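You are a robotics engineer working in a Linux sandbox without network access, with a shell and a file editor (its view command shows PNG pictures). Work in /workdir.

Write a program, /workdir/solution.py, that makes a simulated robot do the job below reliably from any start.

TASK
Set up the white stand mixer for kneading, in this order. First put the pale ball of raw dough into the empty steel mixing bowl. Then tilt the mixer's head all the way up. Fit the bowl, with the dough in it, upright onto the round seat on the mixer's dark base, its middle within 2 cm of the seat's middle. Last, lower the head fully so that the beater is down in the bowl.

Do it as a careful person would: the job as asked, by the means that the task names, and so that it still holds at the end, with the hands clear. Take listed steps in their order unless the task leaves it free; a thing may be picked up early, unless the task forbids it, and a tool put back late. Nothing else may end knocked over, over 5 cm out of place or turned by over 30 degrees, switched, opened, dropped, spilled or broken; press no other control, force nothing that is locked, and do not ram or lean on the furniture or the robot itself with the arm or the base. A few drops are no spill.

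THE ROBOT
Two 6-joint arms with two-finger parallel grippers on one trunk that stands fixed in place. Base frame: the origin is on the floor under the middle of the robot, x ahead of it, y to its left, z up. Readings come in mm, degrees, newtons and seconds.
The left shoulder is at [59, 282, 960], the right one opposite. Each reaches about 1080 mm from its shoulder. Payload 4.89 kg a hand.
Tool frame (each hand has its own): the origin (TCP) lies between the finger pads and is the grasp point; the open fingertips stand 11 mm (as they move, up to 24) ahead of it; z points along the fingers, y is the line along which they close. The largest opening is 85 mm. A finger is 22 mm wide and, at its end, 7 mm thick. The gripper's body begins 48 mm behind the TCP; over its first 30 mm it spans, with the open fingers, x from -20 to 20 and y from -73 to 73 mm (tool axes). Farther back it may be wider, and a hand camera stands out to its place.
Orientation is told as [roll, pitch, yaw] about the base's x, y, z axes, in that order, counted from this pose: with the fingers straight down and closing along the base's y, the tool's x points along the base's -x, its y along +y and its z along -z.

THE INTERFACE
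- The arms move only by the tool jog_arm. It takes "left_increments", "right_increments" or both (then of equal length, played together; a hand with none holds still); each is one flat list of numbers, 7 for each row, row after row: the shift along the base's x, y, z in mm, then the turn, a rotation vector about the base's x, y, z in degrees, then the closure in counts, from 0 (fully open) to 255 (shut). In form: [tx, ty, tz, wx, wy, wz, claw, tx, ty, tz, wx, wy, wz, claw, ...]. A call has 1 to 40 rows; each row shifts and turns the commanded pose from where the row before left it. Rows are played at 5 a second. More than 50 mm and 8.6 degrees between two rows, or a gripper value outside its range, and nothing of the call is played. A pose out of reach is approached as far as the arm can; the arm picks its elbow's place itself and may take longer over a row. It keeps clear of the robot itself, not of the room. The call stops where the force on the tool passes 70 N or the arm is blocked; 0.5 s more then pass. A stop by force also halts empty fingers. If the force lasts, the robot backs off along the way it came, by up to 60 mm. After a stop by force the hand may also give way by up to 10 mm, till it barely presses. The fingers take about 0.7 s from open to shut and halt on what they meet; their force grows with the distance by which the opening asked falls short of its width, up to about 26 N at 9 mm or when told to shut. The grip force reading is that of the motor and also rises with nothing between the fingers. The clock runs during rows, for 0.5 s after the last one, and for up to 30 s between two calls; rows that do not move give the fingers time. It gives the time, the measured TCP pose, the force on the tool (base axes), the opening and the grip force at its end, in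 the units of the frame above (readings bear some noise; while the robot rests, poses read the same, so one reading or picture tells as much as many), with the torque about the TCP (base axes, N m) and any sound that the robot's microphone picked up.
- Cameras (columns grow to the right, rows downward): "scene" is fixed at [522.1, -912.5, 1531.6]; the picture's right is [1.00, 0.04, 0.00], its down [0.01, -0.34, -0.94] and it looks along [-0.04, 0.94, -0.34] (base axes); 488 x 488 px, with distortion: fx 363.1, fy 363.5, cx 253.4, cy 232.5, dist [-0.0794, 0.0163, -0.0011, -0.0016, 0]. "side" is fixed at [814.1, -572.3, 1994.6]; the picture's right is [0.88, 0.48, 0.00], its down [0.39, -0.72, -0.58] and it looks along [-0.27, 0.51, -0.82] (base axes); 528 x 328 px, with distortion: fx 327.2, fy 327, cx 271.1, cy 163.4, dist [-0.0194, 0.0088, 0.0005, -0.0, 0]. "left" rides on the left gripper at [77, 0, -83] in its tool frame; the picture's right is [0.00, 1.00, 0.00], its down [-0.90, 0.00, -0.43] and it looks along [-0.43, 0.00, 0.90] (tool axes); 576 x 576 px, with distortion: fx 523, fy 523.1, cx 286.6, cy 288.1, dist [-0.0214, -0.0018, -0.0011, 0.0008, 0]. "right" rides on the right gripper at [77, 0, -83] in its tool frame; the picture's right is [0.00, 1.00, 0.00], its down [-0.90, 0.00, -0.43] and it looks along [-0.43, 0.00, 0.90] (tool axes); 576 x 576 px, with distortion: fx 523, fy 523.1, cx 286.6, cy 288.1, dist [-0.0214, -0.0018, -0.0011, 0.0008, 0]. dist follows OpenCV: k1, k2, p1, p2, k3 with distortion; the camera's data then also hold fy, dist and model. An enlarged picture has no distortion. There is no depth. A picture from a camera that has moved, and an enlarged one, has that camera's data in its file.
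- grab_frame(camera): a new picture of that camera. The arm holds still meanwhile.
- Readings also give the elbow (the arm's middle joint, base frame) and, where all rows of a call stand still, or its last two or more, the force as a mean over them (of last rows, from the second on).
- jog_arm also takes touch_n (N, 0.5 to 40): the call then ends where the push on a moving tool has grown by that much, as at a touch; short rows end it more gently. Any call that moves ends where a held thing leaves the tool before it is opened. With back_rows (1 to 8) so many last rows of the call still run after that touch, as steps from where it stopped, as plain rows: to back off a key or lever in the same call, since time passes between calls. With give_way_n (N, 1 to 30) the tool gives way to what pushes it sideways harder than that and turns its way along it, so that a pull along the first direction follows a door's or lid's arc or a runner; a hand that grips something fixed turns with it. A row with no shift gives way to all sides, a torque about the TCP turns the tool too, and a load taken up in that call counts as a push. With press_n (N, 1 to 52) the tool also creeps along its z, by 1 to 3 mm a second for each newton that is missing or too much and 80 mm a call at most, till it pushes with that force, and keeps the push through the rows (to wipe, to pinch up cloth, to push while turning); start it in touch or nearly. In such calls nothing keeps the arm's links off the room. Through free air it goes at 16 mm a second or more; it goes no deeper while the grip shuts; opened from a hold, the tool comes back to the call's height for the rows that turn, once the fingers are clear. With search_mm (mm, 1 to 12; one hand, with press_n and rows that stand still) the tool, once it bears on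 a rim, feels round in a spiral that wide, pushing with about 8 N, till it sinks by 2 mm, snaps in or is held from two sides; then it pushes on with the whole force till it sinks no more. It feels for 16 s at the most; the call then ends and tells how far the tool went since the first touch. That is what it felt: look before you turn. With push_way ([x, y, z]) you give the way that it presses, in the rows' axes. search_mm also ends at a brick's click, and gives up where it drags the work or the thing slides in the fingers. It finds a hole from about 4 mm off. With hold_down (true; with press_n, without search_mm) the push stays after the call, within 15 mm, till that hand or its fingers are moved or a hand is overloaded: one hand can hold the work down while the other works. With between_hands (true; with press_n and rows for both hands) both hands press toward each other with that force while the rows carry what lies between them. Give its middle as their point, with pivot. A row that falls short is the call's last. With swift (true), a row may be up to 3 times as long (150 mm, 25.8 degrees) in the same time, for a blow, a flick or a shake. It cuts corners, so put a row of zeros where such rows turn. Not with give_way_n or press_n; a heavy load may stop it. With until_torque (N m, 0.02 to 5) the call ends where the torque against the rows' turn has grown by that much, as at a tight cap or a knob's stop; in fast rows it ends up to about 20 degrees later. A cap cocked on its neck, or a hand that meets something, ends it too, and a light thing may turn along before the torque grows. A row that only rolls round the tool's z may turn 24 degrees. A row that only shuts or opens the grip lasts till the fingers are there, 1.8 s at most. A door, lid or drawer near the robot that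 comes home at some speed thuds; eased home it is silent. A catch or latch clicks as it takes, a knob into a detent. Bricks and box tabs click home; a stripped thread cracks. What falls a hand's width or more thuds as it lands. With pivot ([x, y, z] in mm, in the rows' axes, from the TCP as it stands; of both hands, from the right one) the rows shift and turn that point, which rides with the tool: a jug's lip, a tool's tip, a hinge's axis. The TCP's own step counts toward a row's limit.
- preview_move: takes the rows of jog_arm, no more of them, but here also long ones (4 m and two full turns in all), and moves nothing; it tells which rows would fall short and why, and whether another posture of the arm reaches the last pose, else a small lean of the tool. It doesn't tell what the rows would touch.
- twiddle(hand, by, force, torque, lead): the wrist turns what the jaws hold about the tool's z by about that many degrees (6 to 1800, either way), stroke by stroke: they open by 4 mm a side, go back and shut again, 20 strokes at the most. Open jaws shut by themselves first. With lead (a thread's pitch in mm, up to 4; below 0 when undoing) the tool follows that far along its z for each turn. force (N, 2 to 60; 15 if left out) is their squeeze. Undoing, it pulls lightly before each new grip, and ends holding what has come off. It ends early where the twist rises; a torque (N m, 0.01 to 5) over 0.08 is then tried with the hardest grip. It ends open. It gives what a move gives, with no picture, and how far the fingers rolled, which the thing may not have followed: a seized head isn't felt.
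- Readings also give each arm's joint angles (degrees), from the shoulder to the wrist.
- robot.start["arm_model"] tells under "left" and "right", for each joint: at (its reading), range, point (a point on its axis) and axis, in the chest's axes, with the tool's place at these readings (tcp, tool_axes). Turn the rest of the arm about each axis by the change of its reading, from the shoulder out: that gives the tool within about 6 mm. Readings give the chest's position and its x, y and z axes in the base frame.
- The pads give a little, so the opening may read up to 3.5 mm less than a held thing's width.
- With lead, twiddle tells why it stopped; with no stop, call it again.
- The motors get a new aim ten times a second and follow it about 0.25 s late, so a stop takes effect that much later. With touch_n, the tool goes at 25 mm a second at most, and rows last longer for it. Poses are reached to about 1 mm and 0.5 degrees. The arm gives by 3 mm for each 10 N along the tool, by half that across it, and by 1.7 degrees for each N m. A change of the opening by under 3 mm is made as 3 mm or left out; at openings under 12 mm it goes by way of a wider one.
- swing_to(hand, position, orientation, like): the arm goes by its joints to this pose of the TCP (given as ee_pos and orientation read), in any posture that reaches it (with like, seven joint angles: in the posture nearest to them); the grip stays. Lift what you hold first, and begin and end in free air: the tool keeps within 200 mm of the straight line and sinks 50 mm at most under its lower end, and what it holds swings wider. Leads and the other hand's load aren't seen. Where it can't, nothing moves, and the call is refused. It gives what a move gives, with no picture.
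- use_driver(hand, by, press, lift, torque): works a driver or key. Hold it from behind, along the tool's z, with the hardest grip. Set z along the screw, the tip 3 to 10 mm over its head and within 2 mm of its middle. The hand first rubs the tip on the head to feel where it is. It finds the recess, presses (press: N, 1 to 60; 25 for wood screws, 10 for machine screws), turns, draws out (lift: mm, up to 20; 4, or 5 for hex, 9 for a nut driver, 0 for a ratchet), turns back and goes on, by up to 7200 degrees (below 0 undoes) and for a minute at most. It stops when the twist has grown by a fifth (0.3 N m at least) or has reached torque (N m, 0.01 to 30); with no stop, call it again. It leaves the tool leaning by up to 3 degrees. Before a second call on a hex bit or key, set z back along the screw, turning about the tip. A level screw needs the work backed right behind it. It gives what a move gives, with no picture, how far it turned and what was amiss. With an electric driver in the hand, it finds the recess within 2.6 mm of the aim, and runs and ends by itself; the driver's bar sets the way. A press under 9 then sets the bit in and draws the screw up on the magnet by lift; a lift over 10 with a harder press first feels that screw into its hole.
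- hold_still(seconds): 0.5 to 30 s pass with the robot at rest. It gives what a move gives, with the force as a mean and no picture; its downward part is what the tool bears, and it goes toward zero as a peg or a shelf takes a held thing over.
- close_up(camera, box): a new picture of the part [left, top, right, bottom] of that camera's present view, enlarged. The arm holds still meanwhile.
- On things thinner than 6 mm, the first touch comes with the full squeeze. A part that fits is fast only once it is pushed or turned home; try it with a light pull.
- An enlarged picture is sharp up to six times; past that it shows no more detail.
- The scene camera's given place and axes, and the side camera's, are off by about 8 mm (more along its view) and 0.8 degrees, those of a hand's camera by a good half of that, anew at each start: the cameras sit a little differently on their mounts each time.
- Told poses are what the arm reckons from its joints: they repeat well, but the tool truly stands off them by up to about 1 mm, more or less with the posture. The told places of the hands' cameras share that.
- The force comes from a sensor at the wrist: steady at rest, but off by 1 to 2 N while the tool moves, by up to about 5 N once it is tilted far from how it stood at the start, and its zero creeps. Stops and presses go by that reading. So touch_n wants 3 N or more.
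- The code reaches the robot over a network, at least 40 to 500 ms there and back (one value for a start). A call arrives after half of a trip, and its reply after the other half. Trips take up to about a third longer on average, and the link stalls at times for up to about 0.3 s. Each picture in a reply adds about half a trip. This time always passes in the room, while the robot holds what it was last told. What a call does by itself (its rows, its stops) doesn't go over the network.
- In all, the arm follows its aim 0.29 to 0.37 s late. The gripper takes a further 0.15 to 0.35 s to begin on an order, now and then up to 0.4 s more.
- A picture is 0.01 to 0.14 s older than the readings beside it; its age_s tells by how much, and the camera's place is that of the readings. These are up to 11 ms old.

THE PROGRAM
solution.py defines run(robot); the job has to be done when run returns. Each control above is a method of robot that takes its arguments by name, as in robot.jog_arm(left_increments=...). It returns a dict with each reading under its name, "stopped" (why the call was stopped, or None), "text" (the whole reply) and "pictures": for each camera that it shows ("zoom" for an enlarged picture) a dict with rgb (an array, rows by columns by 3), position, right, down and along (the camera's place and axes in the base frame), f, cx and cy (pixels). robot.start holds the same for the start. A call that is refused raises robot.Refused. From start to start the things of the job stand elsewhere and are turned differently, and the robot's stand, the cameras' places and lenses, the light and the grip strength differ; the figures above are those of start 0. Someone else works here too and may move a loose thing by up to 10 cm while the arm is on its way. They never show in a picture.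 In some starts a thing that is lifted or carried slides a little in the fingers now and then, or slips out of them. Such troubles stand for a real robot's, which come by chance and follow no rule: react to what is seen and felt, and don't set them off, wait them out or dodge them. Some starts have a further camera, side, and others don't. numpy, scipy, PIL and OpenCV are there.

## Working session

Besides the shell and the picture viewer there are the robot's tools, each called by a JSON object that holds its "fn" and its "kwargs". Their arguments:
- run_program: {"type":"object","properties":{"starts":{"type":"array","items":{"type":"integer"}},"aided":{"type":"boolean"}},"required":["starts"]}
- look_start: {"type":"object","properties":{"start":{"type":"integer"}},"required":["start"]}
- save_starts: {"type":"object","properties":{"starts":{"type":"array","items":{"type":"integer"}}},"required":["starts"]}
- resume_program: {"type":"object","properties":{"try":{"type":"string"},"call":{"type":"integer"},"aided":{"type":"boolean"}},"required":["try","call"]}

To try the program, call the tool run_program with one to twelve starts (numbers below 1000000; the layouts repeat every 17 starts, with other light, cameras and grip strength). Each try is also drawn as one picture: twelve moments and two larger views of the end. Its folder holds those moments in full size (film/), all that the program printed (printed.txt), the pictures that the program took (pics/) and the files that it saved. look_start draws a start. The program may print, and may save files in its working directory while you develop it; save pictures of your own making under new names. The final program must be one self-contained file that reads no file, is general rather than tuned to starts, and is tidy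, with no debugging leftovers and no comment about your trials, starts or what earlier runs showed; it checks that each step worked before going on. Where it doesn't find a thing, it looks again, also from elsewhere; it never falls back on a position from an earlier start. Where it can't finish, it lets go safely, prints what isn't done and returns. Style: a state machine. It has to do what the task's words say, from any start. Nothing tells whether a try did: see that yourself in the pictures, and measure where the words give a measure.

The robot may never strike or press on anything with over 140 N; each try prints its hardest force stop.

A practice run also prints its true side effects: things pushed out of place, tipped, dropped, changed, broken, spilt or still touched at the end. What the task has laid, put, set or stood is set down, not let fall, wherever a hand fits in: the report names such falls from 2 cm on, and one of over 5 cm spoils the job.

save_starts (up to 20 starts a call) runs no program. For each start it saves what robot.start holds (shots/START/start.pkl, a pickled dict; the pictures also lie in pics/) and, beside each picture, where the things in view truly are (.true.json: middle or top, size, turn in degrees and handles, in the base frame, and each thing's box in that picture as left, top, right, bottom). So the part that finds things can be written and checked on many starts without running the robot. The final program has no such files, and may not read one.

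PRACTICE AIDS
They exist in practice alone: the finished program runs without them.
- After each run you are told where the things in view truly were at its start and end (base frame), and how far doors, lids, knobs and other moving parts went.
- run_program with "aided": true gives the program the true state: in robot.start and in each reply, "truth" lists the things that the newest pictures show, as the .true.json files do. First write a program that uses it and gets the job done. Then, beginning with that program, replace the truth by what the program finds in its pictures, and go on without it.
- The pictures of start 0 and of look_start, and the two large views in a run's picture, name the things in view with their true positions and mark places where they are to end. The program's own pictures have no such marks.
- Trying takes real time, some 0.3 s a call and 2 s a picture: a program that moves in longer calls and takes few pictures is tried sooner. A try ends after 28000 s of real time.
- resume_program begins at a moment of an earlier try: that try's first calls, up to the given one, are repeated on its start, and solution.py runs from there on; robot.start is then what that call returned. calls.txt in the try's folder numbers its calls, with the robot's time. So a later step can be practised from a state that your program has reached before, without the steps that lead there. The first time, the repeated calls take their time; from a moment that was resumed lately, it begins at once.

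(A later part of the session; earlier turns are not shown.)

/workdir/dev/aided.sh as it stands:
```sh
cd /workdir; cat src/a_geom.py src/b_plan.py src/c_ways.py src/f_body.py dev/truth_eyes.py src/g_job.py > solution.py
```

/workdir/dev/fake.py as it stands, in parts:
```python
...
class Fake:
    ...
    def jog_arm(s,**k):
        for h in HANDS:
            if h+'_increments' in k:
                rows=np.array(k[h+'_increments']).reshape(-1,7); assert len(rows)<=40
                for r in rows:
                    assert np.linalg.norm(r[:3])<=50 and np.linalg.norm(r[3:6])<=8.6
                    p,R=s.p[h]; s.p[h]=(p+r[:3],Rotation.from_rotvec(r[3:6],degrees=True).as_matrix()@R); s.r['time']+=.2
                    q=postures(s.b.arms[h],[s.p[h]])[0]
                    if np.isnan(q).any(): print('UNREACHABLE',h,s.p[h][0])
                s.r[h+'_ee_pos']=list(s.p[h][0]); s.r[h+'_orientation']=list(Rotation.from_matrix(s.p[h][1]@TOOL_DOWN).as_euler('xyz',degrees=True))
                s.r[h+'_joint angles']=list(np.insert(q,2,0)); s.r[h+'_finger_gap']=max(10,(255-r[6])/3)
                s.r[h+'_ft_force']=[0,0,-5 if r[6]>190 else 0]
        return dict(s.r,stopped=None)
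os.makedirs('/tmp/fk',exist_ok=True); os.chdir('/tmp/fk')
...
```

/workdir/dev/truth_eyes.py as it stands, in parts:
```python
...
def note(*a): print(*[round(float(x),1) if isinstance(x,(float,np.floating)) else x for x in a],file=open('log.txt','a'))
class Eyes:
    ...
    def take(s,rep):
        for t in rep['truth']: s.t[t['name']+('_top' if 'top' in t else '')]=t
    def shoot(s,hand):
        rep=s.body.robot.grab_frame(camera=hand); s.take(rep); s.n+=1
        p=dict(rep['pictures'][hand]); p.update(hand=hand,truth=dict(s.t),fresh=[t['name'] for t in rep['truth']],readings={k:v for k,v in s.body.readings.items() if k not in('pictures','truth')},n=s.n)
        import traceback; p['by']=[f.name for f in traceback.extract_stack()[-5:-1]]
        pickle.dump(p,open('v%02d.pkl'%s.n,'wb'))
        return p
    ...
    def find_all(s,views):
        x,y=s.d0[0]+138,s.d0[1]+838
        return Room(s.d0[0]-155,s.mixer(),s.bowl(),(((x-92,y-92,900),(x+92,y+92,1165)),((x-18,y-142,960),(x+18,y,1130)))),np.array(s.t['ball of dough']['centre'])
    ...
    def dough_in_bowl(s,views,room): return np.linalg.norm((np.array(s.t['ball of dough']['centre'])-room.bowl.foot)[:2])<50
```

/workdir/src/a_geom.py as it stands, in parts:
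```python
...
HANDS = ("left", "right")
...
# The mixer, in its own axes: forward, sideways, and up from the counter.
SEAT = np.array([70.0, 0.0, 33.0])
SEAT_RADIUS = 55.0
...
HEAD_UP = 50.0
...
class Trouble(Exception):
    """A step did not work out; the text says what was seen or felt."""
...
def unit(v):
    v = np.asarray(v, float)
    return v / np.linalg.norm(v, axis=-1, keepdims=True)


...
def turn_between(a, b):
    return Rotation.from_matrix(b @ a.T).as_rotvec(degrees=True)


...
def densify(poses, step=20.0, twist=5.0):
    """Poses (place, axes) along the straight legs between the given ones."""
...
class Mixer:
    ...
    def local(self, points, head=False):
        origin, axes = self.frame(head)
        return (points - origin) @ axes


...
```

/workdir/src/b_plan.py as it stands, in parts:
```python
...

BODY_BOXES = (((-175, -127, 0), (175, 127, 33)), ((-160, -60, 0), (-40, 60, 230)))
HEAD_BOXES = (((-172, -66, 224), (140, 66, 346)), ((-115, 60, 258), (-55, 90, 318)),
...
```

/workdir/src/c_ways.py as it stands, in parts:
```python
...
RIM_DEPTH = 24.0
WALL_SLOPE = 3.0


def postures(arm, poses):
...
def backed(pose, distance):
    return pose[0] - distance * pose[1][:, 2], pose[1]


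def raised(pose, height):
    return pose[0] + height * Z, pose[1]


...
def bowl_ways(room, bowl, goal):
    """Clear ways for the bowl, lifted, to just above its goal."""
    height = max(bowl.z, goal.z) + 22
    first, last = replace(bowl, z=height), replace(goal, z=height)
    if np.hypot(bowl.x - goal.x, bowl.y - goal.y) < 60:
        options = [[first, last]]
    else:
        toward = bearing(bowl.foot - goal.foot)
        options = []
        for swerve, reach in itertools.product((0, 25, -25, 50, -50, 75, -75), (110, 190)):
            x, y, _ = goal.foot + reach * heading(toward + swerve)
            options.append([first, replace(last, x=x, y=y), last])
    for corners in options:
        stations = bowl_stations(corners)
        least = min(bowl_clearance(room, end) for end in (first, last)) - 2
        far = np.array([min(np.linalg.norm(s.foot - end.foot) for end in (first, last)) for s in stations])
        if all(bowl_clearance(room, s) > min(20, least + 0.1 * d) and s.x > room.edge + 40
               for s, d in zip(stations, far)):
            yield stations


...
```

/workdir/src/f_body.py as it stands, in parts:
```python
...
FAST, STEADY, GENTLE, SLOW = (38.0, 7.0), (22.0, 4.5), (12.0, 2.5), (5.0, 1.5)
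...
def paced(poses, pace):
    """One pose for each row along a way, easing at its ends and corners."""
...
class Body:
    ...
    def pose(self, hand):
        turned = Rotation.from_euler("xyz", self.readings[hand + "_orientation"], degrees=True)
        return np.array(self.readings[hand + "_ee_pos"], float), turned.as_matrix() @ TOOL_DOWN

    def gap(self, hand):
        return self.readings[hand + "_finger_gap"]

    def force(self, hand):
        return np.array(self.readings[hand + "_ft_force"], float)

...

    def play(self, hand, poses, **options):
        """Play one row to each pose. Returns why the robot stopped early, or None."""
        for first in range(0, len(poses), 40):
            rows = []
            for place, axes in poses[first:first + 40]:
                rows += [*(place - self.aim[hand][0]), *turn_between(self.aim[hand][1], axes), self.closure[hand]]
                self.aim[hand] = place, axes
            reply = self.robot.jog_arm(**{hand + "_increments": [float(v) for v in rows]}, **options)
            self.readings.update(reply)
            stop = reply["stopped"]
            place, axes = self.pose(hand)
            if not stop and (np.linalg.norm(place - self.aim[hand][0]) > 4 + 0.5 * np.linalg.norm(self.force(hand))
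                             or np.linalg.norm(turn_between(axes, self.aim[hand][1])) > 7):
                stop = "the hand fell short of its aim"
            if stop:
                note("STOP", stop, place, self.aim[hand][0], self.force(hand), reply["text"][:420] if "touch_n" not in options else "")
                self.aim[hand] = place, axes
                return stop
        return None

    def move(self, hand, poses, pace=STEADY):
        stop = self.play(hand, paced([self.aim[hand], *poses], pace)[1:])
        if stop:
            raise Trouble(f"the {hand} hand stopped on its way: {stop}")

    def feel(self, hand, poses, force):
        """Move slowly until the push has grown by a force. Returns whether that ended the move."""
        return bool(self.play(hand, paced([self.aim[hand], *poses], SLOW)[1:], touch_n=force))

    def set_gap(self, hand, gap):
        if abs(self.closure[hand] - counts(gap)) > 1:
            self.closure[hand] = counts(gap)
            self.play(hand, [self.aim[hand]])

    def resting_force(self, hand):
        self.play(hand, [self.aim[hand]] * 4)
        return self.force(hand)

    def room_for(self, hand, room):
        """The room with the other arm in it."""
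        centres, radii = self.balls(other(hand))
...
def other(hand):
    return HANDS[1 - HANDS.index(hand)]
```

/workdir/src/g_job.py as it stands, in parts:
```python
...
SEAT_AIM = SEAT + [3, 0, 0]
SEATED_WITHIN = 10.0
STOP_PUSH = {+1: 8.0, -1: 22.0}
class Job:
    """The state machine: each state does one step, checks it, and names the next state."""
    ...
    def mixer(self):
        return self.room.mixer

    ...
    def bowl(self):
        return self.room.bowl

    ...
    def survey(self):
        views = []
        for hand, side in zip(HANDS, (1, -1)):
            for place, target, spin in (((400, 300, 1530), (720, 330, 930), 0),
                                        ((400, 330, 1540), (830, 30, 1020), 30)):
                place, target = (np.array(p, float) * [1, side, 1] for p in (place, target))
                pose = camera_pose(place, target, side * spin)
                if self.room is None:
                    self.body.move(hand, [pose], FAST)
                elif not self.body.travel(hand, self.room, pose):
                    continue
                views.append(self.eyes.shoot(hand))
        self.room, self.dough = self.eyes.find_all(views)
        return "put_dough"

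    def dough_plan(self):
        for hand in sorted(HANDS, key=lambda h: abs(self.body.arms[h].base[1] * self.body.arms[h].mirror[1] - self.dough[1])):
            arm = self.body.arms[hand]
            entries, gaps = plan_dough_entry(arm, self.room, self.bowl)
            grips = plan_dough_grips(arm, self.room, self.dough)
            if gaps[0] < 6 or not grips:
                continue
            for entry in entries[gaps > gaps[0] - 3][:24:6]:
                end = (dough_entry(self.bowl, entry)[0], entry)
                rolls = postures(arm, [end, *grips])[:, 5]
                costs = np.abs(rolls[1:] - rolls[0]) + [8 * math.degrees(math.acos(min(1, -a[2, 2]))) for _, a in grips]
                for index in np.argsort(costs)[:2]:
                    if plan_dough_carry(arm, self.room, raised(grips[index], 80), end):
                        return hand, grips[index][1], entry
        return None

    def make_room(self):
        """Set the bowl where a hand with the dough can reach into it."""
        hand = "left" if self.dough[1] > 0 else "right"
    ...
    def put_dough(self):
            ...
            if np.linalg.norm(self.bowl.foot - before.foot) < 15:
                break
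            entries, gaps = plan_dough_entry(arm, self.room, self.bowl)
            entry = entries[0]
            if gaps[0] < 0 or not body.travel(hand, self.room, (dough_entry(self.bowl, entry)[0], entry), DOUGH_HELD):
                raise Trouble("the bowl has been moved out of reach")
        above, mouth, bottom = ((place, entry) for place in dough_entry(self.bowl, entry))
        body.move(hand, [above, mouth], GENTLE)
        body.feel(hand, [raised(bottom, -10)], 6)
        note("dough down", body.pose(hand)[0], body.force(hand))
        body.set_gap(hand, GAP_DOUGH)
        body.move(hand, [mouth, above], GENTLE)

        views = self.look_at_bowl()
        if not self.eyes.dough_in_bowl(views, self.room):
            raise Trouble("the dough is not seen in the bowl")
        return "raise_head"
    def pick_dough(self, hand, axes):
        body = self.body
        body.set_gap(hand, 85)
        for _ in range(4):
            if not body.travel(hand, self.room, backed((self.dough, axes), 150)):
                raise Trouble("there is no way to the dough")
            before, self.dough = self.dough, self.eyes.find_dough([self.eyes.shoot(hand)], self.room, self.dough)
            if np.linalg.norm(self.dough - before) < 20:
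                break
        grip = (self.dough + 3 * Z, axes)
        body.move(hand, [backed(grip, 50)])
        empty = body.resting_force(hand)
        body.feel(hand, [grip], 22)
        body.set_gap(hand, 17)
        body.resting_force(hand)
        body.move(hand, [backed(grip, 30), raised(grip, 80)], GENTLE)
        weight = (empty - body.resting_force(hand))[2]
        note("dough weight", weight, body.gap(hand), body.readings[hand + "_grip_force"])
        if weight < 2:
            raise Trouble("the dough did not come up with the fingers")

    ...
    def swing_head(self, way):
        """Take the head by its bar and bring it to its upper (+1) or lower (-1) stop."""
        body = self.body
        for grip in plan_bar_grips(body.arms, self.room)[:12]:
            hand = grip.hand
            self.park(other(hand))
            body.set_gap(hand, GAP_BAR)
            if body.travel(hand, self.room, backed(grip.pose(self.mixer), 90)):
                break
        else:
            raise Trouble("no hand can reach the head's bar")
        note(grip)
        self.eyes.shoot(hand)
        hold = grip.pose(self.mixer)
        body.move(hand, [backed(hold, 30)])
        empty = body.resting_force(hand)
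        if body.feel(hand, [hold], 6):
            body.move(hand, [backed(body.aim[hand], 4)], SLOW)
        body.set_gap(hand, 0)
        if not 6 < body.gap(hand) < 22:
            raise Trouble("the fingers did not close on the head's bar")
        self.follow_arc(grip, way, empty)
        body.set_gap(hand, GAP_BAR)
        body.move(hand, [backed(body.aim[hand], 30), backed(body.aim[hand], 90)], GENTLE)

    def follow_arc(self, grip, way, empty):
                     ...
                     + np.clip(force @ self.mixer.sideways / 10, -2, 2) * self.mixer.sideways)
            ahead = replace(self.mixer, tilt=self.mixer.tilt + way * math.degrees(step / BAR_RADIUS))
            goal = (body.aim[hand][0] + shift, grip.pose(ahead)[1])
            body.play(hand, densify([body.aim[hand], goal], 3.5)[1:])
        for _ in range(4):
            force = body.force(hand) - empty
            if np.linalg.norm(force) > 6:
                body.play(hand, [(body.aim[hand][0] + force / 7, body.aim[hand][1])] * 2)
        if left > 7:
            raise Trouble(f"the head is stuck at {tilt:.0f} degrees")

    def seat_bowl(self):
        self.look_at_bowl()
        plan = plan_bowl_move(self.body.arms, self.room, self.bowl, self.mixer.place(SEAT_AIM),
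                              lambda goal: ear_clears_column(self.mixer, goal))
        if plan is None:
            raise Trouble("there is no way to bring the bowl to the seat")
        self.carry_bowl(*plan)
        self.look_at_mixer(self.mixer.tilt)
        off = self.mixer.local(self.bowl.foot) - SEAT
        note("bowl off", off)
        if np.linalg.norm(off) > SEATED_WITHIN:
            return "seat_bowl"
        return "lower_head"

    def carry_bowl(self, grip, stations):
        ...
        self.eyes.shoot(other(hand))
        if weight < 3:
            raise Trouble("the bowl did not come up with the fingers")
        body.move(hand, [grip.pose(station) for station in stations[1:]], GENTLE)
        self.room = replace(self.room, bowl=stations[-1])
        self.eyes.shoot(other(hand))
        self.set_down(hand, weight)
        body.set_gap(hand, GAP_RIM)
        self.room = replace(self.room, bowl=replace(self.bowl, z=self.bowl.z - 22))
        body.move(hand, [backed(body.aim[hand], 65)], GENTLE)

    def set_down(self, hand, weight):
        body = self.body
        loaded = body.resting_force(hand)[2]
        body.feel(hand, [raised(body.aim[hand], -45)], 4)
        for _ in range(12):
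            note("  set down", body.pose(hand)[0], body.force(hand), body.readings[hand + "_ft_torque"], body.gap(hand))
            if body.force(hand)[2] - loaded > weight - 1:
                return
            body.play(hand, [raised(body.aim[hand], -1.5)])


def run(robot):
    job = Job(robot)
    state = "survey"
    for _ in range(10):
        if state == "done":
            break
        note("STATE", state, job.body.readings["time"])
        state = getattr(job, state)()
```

```bash
cd /workdir; python - <<'E'
s=open('src/a_geom.py').read()
s=s.replace("SEAT = np.array([70.0, 0.0, 33.0])","SEAT = np.array([70.0, 0.0, 41.0])")
open('src/a_geom.py','w').write(s)

s=open('src/b_plan.py').read()
s=s.replace("((-175, -127, 0), (175, 127, 33))","((-175, -127, 0), (175, 127, 38))")
open('src/b_plan.py','w').write(s)

s=open('src/c_ways.py').read()
s=s.replace("WALL_SLOPE = 3.0\n","WALL_SLOPE = 3.0\nBOWL_LIFT = 26.0\n")
s=s.replace("height = max(bowl.z, goal.z) + 22","height = max(bowl.z, goal.z) + BOWL_LIFT")
open('src/c_ways.py','w').write(s)

s=open('src/f_body.py').read()
a=s.index("    def play(self"); b=s.index("    def set_gap(")
s=s[:a]+'''    def play(self, hand, poses, **options):
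        """Play one row to each pose. Returns why the robot stopped early, or None."""
        for first in range(0, len(poses), 40):
            rows = []
            for place, axes in poses[first:first + 40]:
                rows += [*(place - self.aim[hand][0]), *turn_between(self.aim[hand][1], axes), self.closure[hand]]
                self.aim[hand] = place, axes
            reply = self.robot.jog_arm(**{hand + "_increments": [float(v) for v in rows]}, **options)
            self.readings.update(reply)
            if reply["stopped"]:
                note("STOP", reply["stopped"][:200], self.pose(hand)[0], self.aim[hand][0], self.force(hand), self.gap(hand), reply.get("sound", ""))
                self.aim[hand] = self.pose(hand)
                return reply["stopped"]
        return None

    def miss(self, hand):
        """How far a hand is from its aim, a degree counted as 1.5 mm."""
        (place, axes), (goal, goal_axes) = self.pose(hand), self.aim[hand]
        return max(np.linalg.norm(goal - place), 1.5 * np.linalg.norm(turn_between(axes, goal_axes)))

    def move(self, hand, poses, pace=STEADY):
        """Go along poses, and make up once for a small miss at their end."""
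        for way in (poses, poses[-1:]):
            stop = self.play(hand, paced([self.aim[hand], *way], pace)[1:])
            allowed = 3 + 0.4 * np.linalg.norm(self.force(hand))
            if not stop and self.miss(hand) > allowed:
                stop = self.play(hand, [self.aim[hand]] * 3)
            if stop:
                raise Trouble(f"the {hand} hand stopped on its way: {stop}")
            miss = self.miss(hand)
            if miss <= allowed:
                return
            note("MISS", miss, self.pose(hand)[0], self.aim[hand][0], self.force(hand), self.readings[hand + "_joint angles"], self.readings["text"][-300:] if miss > 12 else "")
            self.aim[hand] = self.pose(hand)
            if miss > 40:
                break
        if miss > 12:
            raise Trouble(f"the {hand} hand fell short of its aim")

    def feel(self, hand, goal, force):
        """Move slowly and straight until the push has grown by a force. Returns whether that ended the move."""
        start, line = self.aim[hand][0], unit(goal[0] - self.aim[hand][0])
        touched = self.play(hand, paced([self.aim[hand], goal], SLOW)[1:], touch_n=force)
        if touched:
            self.aim[hand] = start + line * ((self.pose(hand)[0] - start) @ line), goal[1]
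        return bool(touched)

    def ease_off(self, hand, empty):
        """Stop pushing on what the hand holds."""
        for _ in range(5):
            if np.linalg.norm(self.force(hand) - empty) < 5:
                return
            self.play(hand, densify([self.aim[hand], self.pose(hand)], 4, 1.5)[1:] + [self.pose(hand)])

'''+s[b:]
open('src/f_body.py','w').write(s)

s=open('src/g_job.py').read()
s=s.replace("body.feel(hand, [raised(bottom, -10)], 6)","body.feel(hand, raised(bottom, -10), 6)")
s=s.replace("body.feel(hand, [grip], 22)","body.feel(hand, grip, 22)")
s=s.replace("body.feel(hand, [hold], 6)","body.feel(hand, hold, 6)")
s=s.replace("body.feel(hand, [raised(body.aim[hand], -45)], 4)","body.feel(hand, raised(body.aim[hand], -reach), 4)")
s=s.replace("def set_down(self, hand, weight):","def set_down(self, hand, weight, reach=BOWL_LIFT + 20):")
a=s.index("        for _ in range(4):\n            force = body.force(hand) - empty"); b=s.index("        if left > 7:")
s=s[:a]+"        body.ease_off(hand, empty)\n"+s[b:]
s=s.replace("self.bowl.z - 22","self.bowl.z - BOWL_LIFT")
s=s.replace("if np.linalg.norm(off) > SEATED_WITHIN:","if np.linalg.norm(off[:2]) > SEATED_WITHIN:")
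s=s.replace("SEATED_WITHIN = 10.0","SEATED_WITHIN = 12.0")
s=s.replace('''        self.room, self.dough = self.eyes.find_all(views)
        return "put_dough"
''','''        self.room, self.dough = self.eyes.find_all(views)
        if not self.eyes.dough_in_bowl(views, self.room):
            return "put_dough"
        off = self.mixer.local(self.bowl.foot) - SEAT
        if np.linalg.norm(off[:2]) > 17:
            return "raise_head" if self.mixer.tilt < HEAD_UP - 3 else "seat_bowl"
        return "lower_head" if self.mixer.tilt > 2 else "done"

    def recover(self):
        for hand in HANDS:
            if self.body.closure[hand] > 150:
                weight = -self.body.resting_force(hand)[2]
                note("recover weight", weight, self.body.gap(hand))
                self.eyes.shoot(hand), self.eyes.shoot(other(hand))
                if weight > 2.5:
                    self.set_down(hand, weight, 300)
                self.body.set_gap(hand, 50)
            if self.body.closure[hand] > 10:
                self.body.feel(hand, backed(self.body.aim[hand], 70), 10)
        return "survey"
''')
a=s.index("def run(robot):")
s=s[:a]+'''def run(robot):
    job = Job(robot)
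    state = "survey"
    for _ in range(16):
        if state == "done":
            break
        note("STATE", state, job.body.readings["time"])
        try:
            state = getattr(job, state)()
        except Trouble as trouble:
            note("TROUBLE", str(trouble)[:200], job.body.readings["time"])
            state = "recover"
'''
open('src/g_job.py','w').write(s)

s=open('dev/truth_eyes.py').read()
s=s.replace("""        for t in rep['truth']: s.t[t['name']+('_top' if 'top' in t else '')]=t
""","""        for t in rep['truth']:
            k=t['name']+('_top' if 'top' in t else ''); o=s.t.get(k); s.t[k]=t
            if o and k in('ball of dough','mixer bowl','stand mixer','kettle') and np.linalg.norm(np.array(o['centre'])-t['centre'])>12: note('   moved',k,o['centre'],t['centre'],t.get('yaw'),t.get('tilt'),'shot',s.n+1,rep['time'])
""")
open('dev/truth_eyes.py','w').write(s)
E
sh dev/aided.sh; python -m py_compile solution.py; sed -i "s/return dict(s.r,stopped=None)/return dict(s.r,stopped=None,text='')/" dev/fake.py; timeout 500 python dev/fake.py 2 7
```

```text
2 raise_head 55.00000000000024 1.2462990283966064
7 raise_head 57.60000000000028 1.0685691833496094
```

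```bash
cd /workdir; ls runs; grep -c "def recover" solution.py
```

```text
002_start0
003_start10
004_start10
005_start10
006_start0
006_start8
007_start0
007_start1
007_start10
007_start8
1
```

{"fn": "run_program", "kwargs": {"starts": [19,37,55,73,91,109,128,147,165,183,201,220], "aided": true}}

```text
start 19: the program crashed; ended at 44 s after 20 calls; force stops 0; side effects: dough is still touched; picture: runs/008_start19/film.png
truly, at the start (base frame, mm): ball of dough middle [680.0, -350.0, 929.0]; mixer bowl top [678.0, 161.0, 916.0], turned 0.0 degrees; stand mixer head middle [913.0, -212.0, 1196.0], turned to -0.0 degrees (shut 0.0, open 50.0); mixer bowl middle [696.0, 161.0, 985.0], turned 0.0 degrees; stand mixer middle [913.0, -201.0, 1022.0], turned -180.0 degrees; stand mixer speed dial middle [841.0, -287.0, 1198.0], turned to 0.0 degrees (shut 0.0, open 120.0); kettle switch middle [721.0, 433.0, 948.0], turned to 0.0 degrees (shut 0.0, open 14.0); kettle lid middle [819.0, 485.0, 1125.0], turned to -0.0 degrees (shut 0.0, open 82.0); kettle middle [818.0, 457.0, 1024.0], turned -90.0 degrees
truly, at the end (base frame, mm): ball of dough middle [678.0, 165.0, 1112.0]; mixer bowl top [678.0, 161.0, 916.0], turned 0.0 degrees; stand mixer head middle [913.0, -212.0, 1196.0], turned to -0.0 degrees (shut 0.0, open 50.0); mixer bowl middle [696.0, 161.0, 985.0], turned 0.0 degrees; stand mixer middle [913.0, -201.0, 1022.0], turned -180.0 degrees; kettle switch middle [721.0, 433.0, 948.0], turned to 0.0 degrees (shut 0.0, open 14.0); kettle lid middle [819.0, 485.0, 1125.0], turned to -0.0 degrees (shut 0.0, open 82.0); kettle middle [818.0, 457.0, 1024.0], turned -90.0 degrees; stand mixer beater middle [912.0, -131.0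, 1041.0], turned to 0.0 degrees (shut 0.0, open 180.0); kettle base middle [818.0, 488.0, 921.0], turned -90.0 degrees; top oven counter drawer middle [774.0, 399.0, 787.0], slid to 0.0 (shut 0.0, open 475.0)
truly, parts that move: stand mixer head turns from 0 (shut) to 50 (open) degrees: -0 at the start, -0 to -0 on the way, -0 at the end; stand mixer speed dial turns from 0 (shut) to 120 (open) degrees: 0 at the start, 0 to 0 on the way, 0 at the end; kettle switch turns from 0 (shut) to 14 (open) degrees: 0 at the start, 0 to 0 on the way, 0 at the end; kettle lid turns from 0 (shut) to 82 (open) degrees: -0 at the start, -0 to -0 on the way, -0 at the end; stand mixer beater turns from 0 (shut) to 180 (open) degrees: 0 at the start, 0 to 0 on the way, 0 at the end; top oven counter drawer slides from 0 (shut) to 475 (open) mm: 0 at the start, 0 to 0 on the way, 0 at the end
Traceback (most recent call last):
  File "solution.py", line 1101, in run
    state = getattr(job, state)()
  File "solution.py", line 919, in put_dough
    self.room = replace(self.room, bowl=self.eyes.find_bowl([self.eyes.shoot(other(hand))], self.room))
                                                             ~~~~~~~~~~~~~~~^^^^^^^^^^^^^
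  File "solution.py", line 743, in shoot
    rep=s.body.robot.grab_frame(camera=hand); s.take(rep); s.n+=1
                                              ~~~~~~^^^^^
  File "solution.py", line 741, in take
    if o and k in('ball of dough','mixer bowl','stand mixer','kettle') and np.linalg.norm(np.array(o['centre'])-t['centre'])>12: note('   moved',k,o['centre'],t['centre'],t.get('yaw'),t.get('tilt'),'shot',s.n+1,rep['time'])
                                                                                                                                                                                                                   ~~~^^^^^^^^
KeyError: 'time'

start 37: the program crashed; ended at 44 s after 20 calls; force stops 0; side effects: dough is still touched; picture: runs/008_start37/film.png
truly, at the start (base frame, mm): ball of dough middle [680.0, -400.0, 929.0]; mixer bowl top [758.0, 143.0, 916.0], turned 0.0 degrees; stand mixer head middle [940.0, -190.0, 1196.0], turned to -0.0 degrees (shut 0.0, open 50.0); mixer bowl middle [776.0, 143.0, 985.0], turned 0.0 degrees; stand mixer middle [939.0, -179.0, 1022.0], turned -175.0 degrees; kettle lid middle [819.0, 435.0, 1125.0], turned to -0.0 degrees (shut 0.0, open 82.0); stand mixer speed dial middle [875.0, -271.0, 1198.0], turned to 0.0 degrees (shut 0.0, open 120.0); kettle switch middle [721.0, 383.0, 948.0], turned to 0.0 degrees (shut 0.0, open 14.0); kettle middle [818.0, 407.0, 1024.0], turned -90.0 degrees
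truly, at the end (base frame, mm): ball of dough middle [763.0, 152.0, 1113.0]; mixer bowl top [758.0, 143.0, 916.0], turned 0.0 degrees; stand mixer head middle [940.0, -190.0, 1196.0], turned to -0.0 degrees (shut 0.0, open 50.0); mixer bowl middle [776.0, 143.0, 985.0], turned 0.0 degrees; stand mixer middle [939.0, -179.0, 1022.0], turned -175.0 degrees; kettle lid middle [819.0, 435.0, 1125.0], turned to -0.0 degrees (shut 0.0, open 82.0); kettle switch middle [721.0, 383.0, 948.0], turned to 0.0 degrees (shut 0.0, open 14.0); kettle middle [818.0, 407.0, 1024.0], turned -90.0 degrees; stand mixer beater middle [932.0, -109.0, 1041.0], turned to 0.0 degrees (shut 0.0, open 180.0); kettle base middle [818.0, 438.0, 921.0], turned -90.0 degrees; kettle base plug middle [1138.0, 220.0, 1080.0], turned -90.0 degrees; kettle base cord middle [1054.0, 311.0, 934.0]; top oven counter drawer middle [774.0, 349.0, 787.0], slid to 0.0 (shut 0.0, open 475.0); stand mixer speed dial middle [875.0, -271.0, 1198.0], turned to 0.0 degrees (shut 0.0, open 120.0)
truly, parts that move: stand mixer head turns from 0 (shut) to 50 (open) degrees: -0 at the start, -0 to -0 on the way, -0 at the end; kettle lid turns from 0 (shut) to 82 (open) degrees: -0 at the start, -0 to -0 on the way, -0 at the end; stand mixer speed dial turns from 0 (shut) to 120 (open) degrees: 0 at the start, 0 to 0 on the way, 0 at the end; kettle switch turns from 0 (shut) to 14 (open) degrees: 0 at the start, 0 to 0 on the way, 0 at the end; stand mixer beater turns from 0 (shut) to 180 (open) degrees: 0 at the start, 0 to 0 on the way, 0 at the end; top oven counter drawer slides from 0 (shut) to 475 (open) mm: 0 at the start, 0 to 0 on the way, 0 at the end
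Traceback (most recent call last):
  File "solution.py", line 1101, in run
    state = getattr(job, state)()
  File "solution.py", line 919, in put_dough
    self.room = replace(self.room, bowl=self.eyes.find_bowl([self.eyes.shoot(other(hand))], self.room))
                                                             ~~~~~~~~~~~~~~~^^^^^^^^^^^^^
  File "solution.py", line 743, in shoot
    rep=s.body.robot.grab_frame(camera=hand); s.take(rep); s.n+=1
                                              ~~~~~~^^^^^
  File "solution.py", line 741, in take
    if o and k in('ball of dough','mixer bowl','stand mixer','kettle') and np.linalg.norm(np.array(o['centre'])-t['centre'])>12: note('   moved',k,o['centre'],t['centre'],t.get('yaw'),t.get('tilt'),'shot',s.n+1,rep['time'])
                                                                                                                                                                                                                   ~~~^^^^^^^^
KeyError: 'time'

start 55: the program crashed; ended at 58 s after 24 calls; force stops 0; side effects: mixer bowl is still touched; picture: runs/008_start55/film.png
truly, at the start (base frame, mm): ball of dough middle [680.0, -350.0, 929.0]; mixer bowl top [670.0, 195.0, 916.0], turned 0.0 degrees; stand mixer head middle [736.0, -95.0, 1196.0], turned to -0.0 degrees (shut 0.0, open 50.0); mixer bowl middle [688.0, 195.0, 985.0], turned 0.0 degrees; stand mixer middle [726.0, -92.0, 1022.0], turned -105.0 degrees; stand mixer speed dial middle [789.0, -185.0, 1198.0], turned to 0.0 degrees (shut 0.0, open 120.0); stand mixer beater middle [659.0, -74.0, 1041.0], turned to 0.0 degrees (shut 0.0, open 180.0); kettle switch middle [721.0, 433.0, 948.0], turned to 0.0 degrees (shut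 0.0, open 14.0); kettle lid middle [819.0, 485.0, 1125.0], turned to -0.0 degrees (shut 0.0, open 82.0); kettle middle [818.0, 457.0, 1024.0], turned -90.0 degrees
truly, at the end (base frame, mm): ball of dough middle [680.0, -350.0, 929.0]; mixer bowl top [668.0, 192.0, 945.0], turned 1.0 degrees; stand mixer head middle [736.0, -95.0, 1196.0], turned to -0.0 degrees (shut 0.0, open 50.0); mixer bowl middle [687.0, 193.0, 1013.0], turned 1.0 degrees; stand mixer middle [726.0, -92.0, 1022.0], turned -105.0 degrees; kettle switch middle [721.0, 433.0, 948.0], turned to 0.0 degrees (shut 0.0, open 14.0); kettle middle [818.0, 457.0, 1024.0], turned -90.0 degrees; kettle lid middle [819.0, 485.0, 1125.0], turned to -0.0 degrees (shut 0.0, open 82.0); kettle base middle [818.0, 488.0, 921.0], turned -90.0 degrees; top oven counter drawer middle [774.0, 399.0, 787.0], slid to 0.0 (shut 0.0, open 475.0); stand mixer beater middle [659.0, -74.0, 1041.0], turned to 0.0 degrees (shut 0.0, open 180.0); kettle base cord middle [1054.0, 361.0, 934.0]; kettle base plug middle [1138.0, 270.0, 1080.0], turned -90.0 degrees; second oven counter drawer middle [774.0, 399.0, 641.0], slid to 0.0 (shut 0.0, open 475.0)
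truly, parts that move: stand mixer head turns from 0 (shut) to 50 (open) degrees: -0 at the start, -0 to -0 on the way, -0 at the end; stand mixer speed dial turns from 0 (shut) to 120 (open) degrees: 0 at the start, 0 to 0 on the way, 0 at the end; stand mixer beater turns from 0 (shut) to 180 (open) degrees: 0 at the start, 0 to 0 on the way, 0 at the end; kettle switch turns from 0 (shut) to 14 (open) degrees: 0 at the start, 0 to 0 on the way, 0 at the end; kettle lid turns from 0 (shut) to 82 (open) degrees: -0 at the start, -0 to -0 on the way, -0 at the end; top oven counter drawer slides from 0 (shut) to 475 (open) mm: 0 at the start, 0 to 0 on the way, 0 at the end; second oven counter drawer slides from 0 (shut) to 475 (open) mm: 0 at the start, 0 to 0 on the way, 0 at the end
Traceback (most recent call last):
  File "solution.py", line 1101, in run
    state = getattr(job, state)()
  File "solution.py", line 898, in make_room
    self.carry_bowl(*plan)
    ~~~~~~~~~~~~~~~^^^^^^^
  File "solution.py", line 1071, in carry_bowl
    self.eyes.shoot(other(hand))
    ~~~~~~~~~~~~~~~^^^^^^^^^^^^^
  File "solution.py", line 743, in shoot
    rep=s.body.robot.grab_frame(camera=hand); s.take(rep); s.n+=1
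                                              ~~~~~~^^^^^
  File "solution.py", line 741, in take
    if o and k in('ball of dough','mixer bowl','stand mixer','kettle') and np.linalg.norm(np.array(o['centre'])-t['centre'])>12: note('   moved',k,o['centre'],t['centre'],t.get('yaw'),t.get('tilt'),'shot',s.n+1,rep['time'])
                                                                                                                                                                                                                   ~~~^^^^^^^^
KeyError: 'time'

start 73: the program crashed; ended at 41 s after 20 calls; force stops 0; side effects: dough is still touched; picture: runs/008_start73/film.png
truly, at the start (base frame, mm): ball of dough middle [680.0, -450.0, 929.0]; mixer bowl top [631.0, 76.0, 916.0], turned 0.0 degrees; stand mixer head middle [916.0, -128.0, 1196.0], turned to -0.0 degrees (shut 0.0, open 50.0); mixer bowl middle [649.0, 76.0, 985.0], turned 0.0 degrees; stand mixer middle [916.0, -117.0, 1022.0], turned 178.0 degrees; stand mixer speed dial middle [840.0, -199.0, 1198.0], turned to 0.0 degrees (shut 0.0, open 120.0); kettle lid middle [819.0, 385.0, 1125.0], turned to -0.0 degrees (shut 0.0, open 82.0); kettle switch middle [721.0, 333.0, 948.0], turned to 0.0 degrees (shut 0.0, open 14.0); kettle middle [818.0, 357.0, 1024.0], turned -90.0 degrees; kettle base middle [818.0, 388.0, 921.0], turned -90.0 degrees
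truly, at the end (base frame, mm): ball of dough middle [635.0, 74.0, 1111.0]; mixer bowl top [631.0, 76.0, 916.0], turned 0.0 degrees; stand mixer head middle [916.0, -128.0, 1196.0], turned to -0.0 degrees (shut 0.0, open 50.0); mixer bowl middle [649.0, 76.0, 985.0], turned 0.0 degrees; stand mixer middle [916.0, -117.0, 1022.0], turned 178.0 degrees; stand mixer beater middle [919.0, -47.0, 1041.0], turned to 0.0 degrees (shut 0.0, open 180.0); kettle switch middle [721.0, 333.0, 948.0], turned to 0.0 degrees (shut 0.0, open 14.0); stand mixer speed dial middle [840.0, -199.0, 1198.0], turned to 0.0 degrees (shut 0.0, open 120.0); kettle lid middle [819.0, 385.0, 1125.0], turned to -0.0 degrees (shut 0.0, open 82.0); kettle middle [818.0, 357.0, 1024.0], turned -90.0 degrees; kettle base middle [818.0, 388.0, 921.0], turned -90.0 degrees; top oven counter drawer middle [774.0, 299.0, 787.0], slid to 0.0 (shut 0.0, open 475.0)
truly, parts that move: stand mixer head turns from 0 (shut) to 50 (open) degrees: -0 at the start, -0 to -0 on the way, -0 at the end; stand mixer speed dial turns from 0 (shut) to 120 (open) degrees: 0 at the start, 0 to 0 on the way, 0 at the end; kettle lid turns from 0 (shut) to 82 (open) degrees: -0 at the start, -0 to -0 on the way, -0 at the end; kettle switch turns from 0 (shut) to 14 (open) degrees: 0 at the start, 0 to 0 on the way, 0 at the end; stand mixer beater turns from 0 (shut) to 180 (open) degrees: 0 at the start, 0 to 0 on the way, 0 at the end; top oven counter drawer slides from 0 (shut) to 475 (open) mm: 0 at the start, 0 to 0 on the way, 0 at the end
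Traceback (most recent call last):
  File "solution.py", line 1101, in run
    state = getattr(job, state)()
  File "solution.py", line 919, in put_dough
    self.room = replace(self.room, bowl=self.eyes.find_bowl([self.eyes.shoot(other(hand))], self.room))
                                                             ~~~~~~~~~~~~~~~^^^^^^^^^^^^^
  File "solution.py", line 743, in shoot
    rep=s.body.robot.grab_frame(camera=hand); s.take(rep); s.n+=1
                                              ~~~~~~^^^^^
  File "solution.py", line 741, in take
    if o and k in('ball of dough','mixer bowl','stand mixer','kettle') and np.linalg.norm(np.array(o['centre'])-t['centre'])>12: note('   moved',k,o['centre'],t['centre'],t.get('yaw'),t.get('tilt'),'shot',s.n+1,rep['time'])
                                                                                                                                                                                                                   ~~~^^^^^^^^
KeyError: 'time'

start 91: the program crashed; ended at 50 s after 20 calls; force stops 0; side effects: dough is still touched; picture: runs/008_start91/film.png
truly, at the start (base frame, mm): ball of dough middle [680.0, -350.0, 929.0]; mixer bowl top [642.0, 235.0, 916.0], turned 0.0 degrees; stand mixer head middle [901.0, -71.0, 1196.0], turned to -0.0 degrees (shut 0.0, open 50.0); mixer bowl middle [660.0, 235.0, 985.0], turned 0.0 degrees; stand mixer middle [891.0, -67.0, 1022.0], turned -111.0 degrees; kettle switch middle [721.0, 433.0, 948.0], turned to 0.0 degrees (shut 0.0, open 14.0); kettle lid middle [819.0, 485.0, 1125.0], turned to -0.0 degrees (shut 0.0, open 82.0); kettle middle [818.0, 457.0, 1024.0], turned -90.0 degrees; stand mixer beater middle [826.0, -42.0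, 1041.0], turned to -0.0 degrees (shut 0.0, open 180.0); stand mixer speed dial middle [944.0, -166.0, 1198.0], turned to 0.0 degrees (shut 0.0, open 120.0)
truly, at the end (base frame, mm): ball of dough middle [643.0, 242.0, 1113.0]; mixer bowl top [642.0, 235.0, 916.0], turned 0.0 degrees; stand mixer head middle [901.0, -71.0, 1196.0], turned to -0.0 degrees (shut 0.0, open 50.0); mixer bowl middle [660.0, 235.0, 985.0], turned 0.0 degrees; stand mixer middle [891.0, -67.0, 1022.0], turned -111.0 degrees; kettle switch middle [721.0, 433.0, 948.0], turned to 0.0 degrees (shut 0.0, open 14.0); kettle lid middle [819.0, 485.0, 1125.0], turned to -0.0 degrees (shut 0.0, open 82.0); kettle middle [818.0, 457.0, 1024.0], turned -90.0 degrees; stand mixer beater middle [826.0, -42.0, 1041.0], turned to -0.0 degrees (shut 0.0, open 180.0); kettle base middle [818.0, 488.0, 921.0], turned -90.0 degrees; top oven counter drawer middle [774.0, 399.0, 787.0], slid to 0.0 (shut 0.0, open 475.0)
truly, parts that move: stand mixer head turns from 0 (shut) to 50 (open) degrees: -0 at the start, -0 to -0 on the way, -0 at the end; kettle switch turns from 0 (shut) to 14 (open) degrees: 0 at the start, 0 to 0 on the way, 0 at the end; kettle lid turns from 0 (shut) to 82 (open) degrees: -0 at the start, -0 to -0 on the way, -0 at the end; stand mixer beater turns from 0 (shut) to 180 (open) degrees: -0 at the start, -0 to -0 on the way, -0 at the end; stand mixer speed dial turns from 0 (shut) to 120 (open) degrees: 0 at the start, 0 to 0 on the way, 0 at the end; top oven counter drawer slides from 0 (shut) to 475 (open) mm: 0 at the start, 0 to 0 on the way, 0 at the end
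Traceback (most recent call last):
  File "solution.py", line 1101, in run
    state = getattr(job, state)()
  File "solution.py", line 919, in put_dough
    self.room = replace(self.room, bowl=self.eyes.find_bowl([self.eyes.shoot(other(hand))], self.room))
                                                             ~~~~~~~~~~~~~~~^^^^^^^^^^^^^
  File "solution.py", line 743, in shoot
    rep=s.body.robot.grab_frame(camera=hand); s.take(rep); s.n+=1
                                              ~~~~~~^^^^^
  File "solution.py", line 741, in take
    if o and k in('ball of dough','mixer bowl','stand mixer','kettle') and np.linalg.norm(np.array(o['centre'])-t['centre'])>12: note('   moved',k,o['centre'],t['centre'],t.get('yaw'),t.get('tilt'),'shot',s.n+1,rep['time'])
                                                                                                                                                                                                                   ~~~^^^^^^^^
KeyError: 'time'

start 109: the program crashed; ended at 50 s after 21 calls; force stops 0; side effects: dough is still touched; picture: runs/008_start109/film.png
truly, at the start (base frame, mm): ball of dough middle [730.0, -350.0, 929.0]; mixer bowl top [697.0, 235.0, 916.0], turned 0.0 degrees; stand mixer head middle [826.0, -73.0, 1196.0], turned to -0.0 degrees (shut 0.0, open 50.0); mixer bowl middle [715.0, 235.0, 985.0], turned 0.0 degrees; stand mixer middle [815.0, -75.0, 1022.0], turned -78.0 degrees; stand mixer beater middle [747.0, -89.0, 1041.0], turned to 0.0 degrees (shut 0.0, open 180.0); kettle switch middle [771.0, 433.0, 948.0], turned to 0.0 degrees (shut 0.0, open 14.0); kettle lid middle [869.0, 485.0, 1125.0], turned to -0.0 degrees (shut 0.0, open 82.0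)
truly, at the end (base frame, mm): ball of dough middle [705.0, 238.0, 1111.0]; mixer bowl top [697.0, 235.0, 916.0], turned 0.0 degrees; stand mixer head middle [826.0, -73.0, 1196.0], turned to -0.0 degrees (shut 0.0, open 50.0); mixer bowl middle [715.0, 235.0, 985.0], turned 0.0 degrees; stand mixer middle [815.0, -75.0, 1022.0], turned -78.0 degrees; kettle switch middle [771.0, 433.0, 948.0], turned to 0.0 degrees (shut 0.0, open 14.0); kettle lid middle [869.0, 485.0, 1125.0], turned to -0.0 degrees (shut 0.0, open 82.0); kettle middle [868.0, 457.0, 1024.0], turned -90.0 degrees; stand mixer beater middle [747.0, -89.0, 1041.0], turned to 0.0 degrees (shut 0.0, open 180.0); kettle base middle [868.0, 488.0, 921.0], turned -90.0 degrees; top oven counter drawer middle [824.0, 399.0, 787.0], slid to 0.0 (shut 0.0, open 475.0)
truly, parts that move: stand mixer head turns from 0 (shut) to 50 (open) degrees: -0 at the start, -0 to -0 on the way, -0 at the end; stand mixer beater turns from 0 (shut) to 180 (open) degrees: 0 at the start, 0 to 0 on the way, 0 at the end; kettle switch turns from 0 (shut) to 14 (open) degrees: 0 at the start, 0 to 0 on the way, 0 at the end; kettle lid turns from 0 (shut) to 82 (open) degrees: -0 at the start, -0 to -0 on the way, -0 at the end; stand mixer speed dial turns from 0 (shut) to 120 (open) degrees: 0 at the start, 0 to 0 on the way, 0 at the end; top oven counter drawer slides from 0 (shut) to 475 (open) mm: 0 at the start, 0 to 0 on the way, 0 at the end
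Traceback (most recent call last):
  File "solution.py", line 1101, in run
    state = getattr(job, state)()
  File "solution.py", line 919, in put_dough
    self.room = replace(self.room, bowl=self.eyes.find_bowl([self.eyes.shoot(other(hand))], self.room))
                                                             ~~~~~~~~~~~~~~~^^^^^^^^^^^^^
  File "solution.py", line 743, in shoot
    rep=s.body.robot.grab_frame(camera=hand); s.take(rep); s.n+=1
                                              ~~~~~~^^^^^
  File "solution.py", line 741, in take
    if o and k in('ball of dough','mixer bowl','stand mixer','kettle') and np.linalg.norm(np.array(o['centre'])-t['centre'])>12: note('   moved',k,o['centre'],t['centre'],t.get('yaw'),t.get('tilt'),'shot',s.n+1,rep['time'])
                                                                                                                                                                                                                   ~~~^^^^^^^^
KeyError: 'time'

start 128: the program crashed; ended at 56 s after 21 calls; force stops 0; side effects: dough is still touched; picture: runs/008_start128/film.png
truly, at the start (base frame, mm): ball of dough middle [680.0, -450.0, 929.0]; stand mixer head middle [827.0, -206.0, 1196.0], turned to -0.0 degrees (shut 0.0, open 50.0); mixer bowl middle [761.0, 125.0, 985.0], turned 0.0 degrees; stand mixer middle [817.0, -201.0, 1022.0], turned -116.0 degrees; kettle lid middle [819.0, 385.0, 1125.0], turned to -0.0 degrees (shut 0.0, open 82.0); kettle switch middle [721.0, 333.0, 948.0], turned to 0.0 degrees (shut 0.0, open 14.0); kettle middle [818.0, 357.0, 1024.0], turned -90.0 degrees; kettle base middle [818.0, 388.0, 921.0], turned -90.0 degrees
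truly, at the end (base frame, mm): ball of dough middle [753.0, 122.0, 1114.0]; stand mixer head middle [827.0, -206.0, 1196.0], turned to -0.0 degrees (shut 0.0, open 50.0); mixer bowl middle [761.0, 125.0, 985.0], turned 0.0 degrees; stand mixer middle [817.0, -201.0, 1022.0], turned -116.0 degrees; kettle lid middle [819.0, 385.0, 1125.0], turned to -0.0 degrees (shut 0.0, open 82.0); kettle switch middle [721.0, 333.0, 948.0], turned to 0.0 degrees (shut 0.0, open 14.0); kettle middle [818.0, 357.0, 1024.0], turned -90.0 degrees; stand mixer beater middle [754.0, -170.0, 1041.0], turned to 0.0 degrees (shut 0.0, open 180.0); kettle base middle [818.0, 388.0, 921.0], turned -90.0 degrees; kettle base plug middle [1138.0, 170.0, 1080.0], turned -90.0 degrees; top oven counter drawer middle [774.0, 299.0, 787.0], slid to 0.0 (shut 0.0, open 475.0); kettle base cord middle [1054.0, 261.0, 934.0]; stand mixer speed dial middle [861.0, -304.0, 1198.0], turned to 0.0 degrees (shut 0.0, open 120.0)
truly, parts that move: stand mixer head turns from 0 (shut) to 50 (open) degrees: -0 at the start, -0 to -0 on the way, -0 at the end; kettle lid turns from 0 (shut) to 82 (open) degrees: -0 at the start, -0 to -0 on the way, -0 at the end; kettle switch turns from 0 (shut) to 14 (open) degrees: 0 at the start, 0 to 0 on the way, 0 at the end; stand mixer speed dial turns from 0 (shut) to 120 (open) degrees: 0 at the start, 0 to 0 on the way, 0 at the end; stand mixer beater turns from 0 (shut) to 180 (open) degrees: 0 at the start, 0 to 0 on the way, 0 at the end; top oven counter drawer slides from 0 (shut) to 475 (open) mm: 0 at the start, 0 to 0 on the way, 0 at the end
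Traceback (most recent call last):
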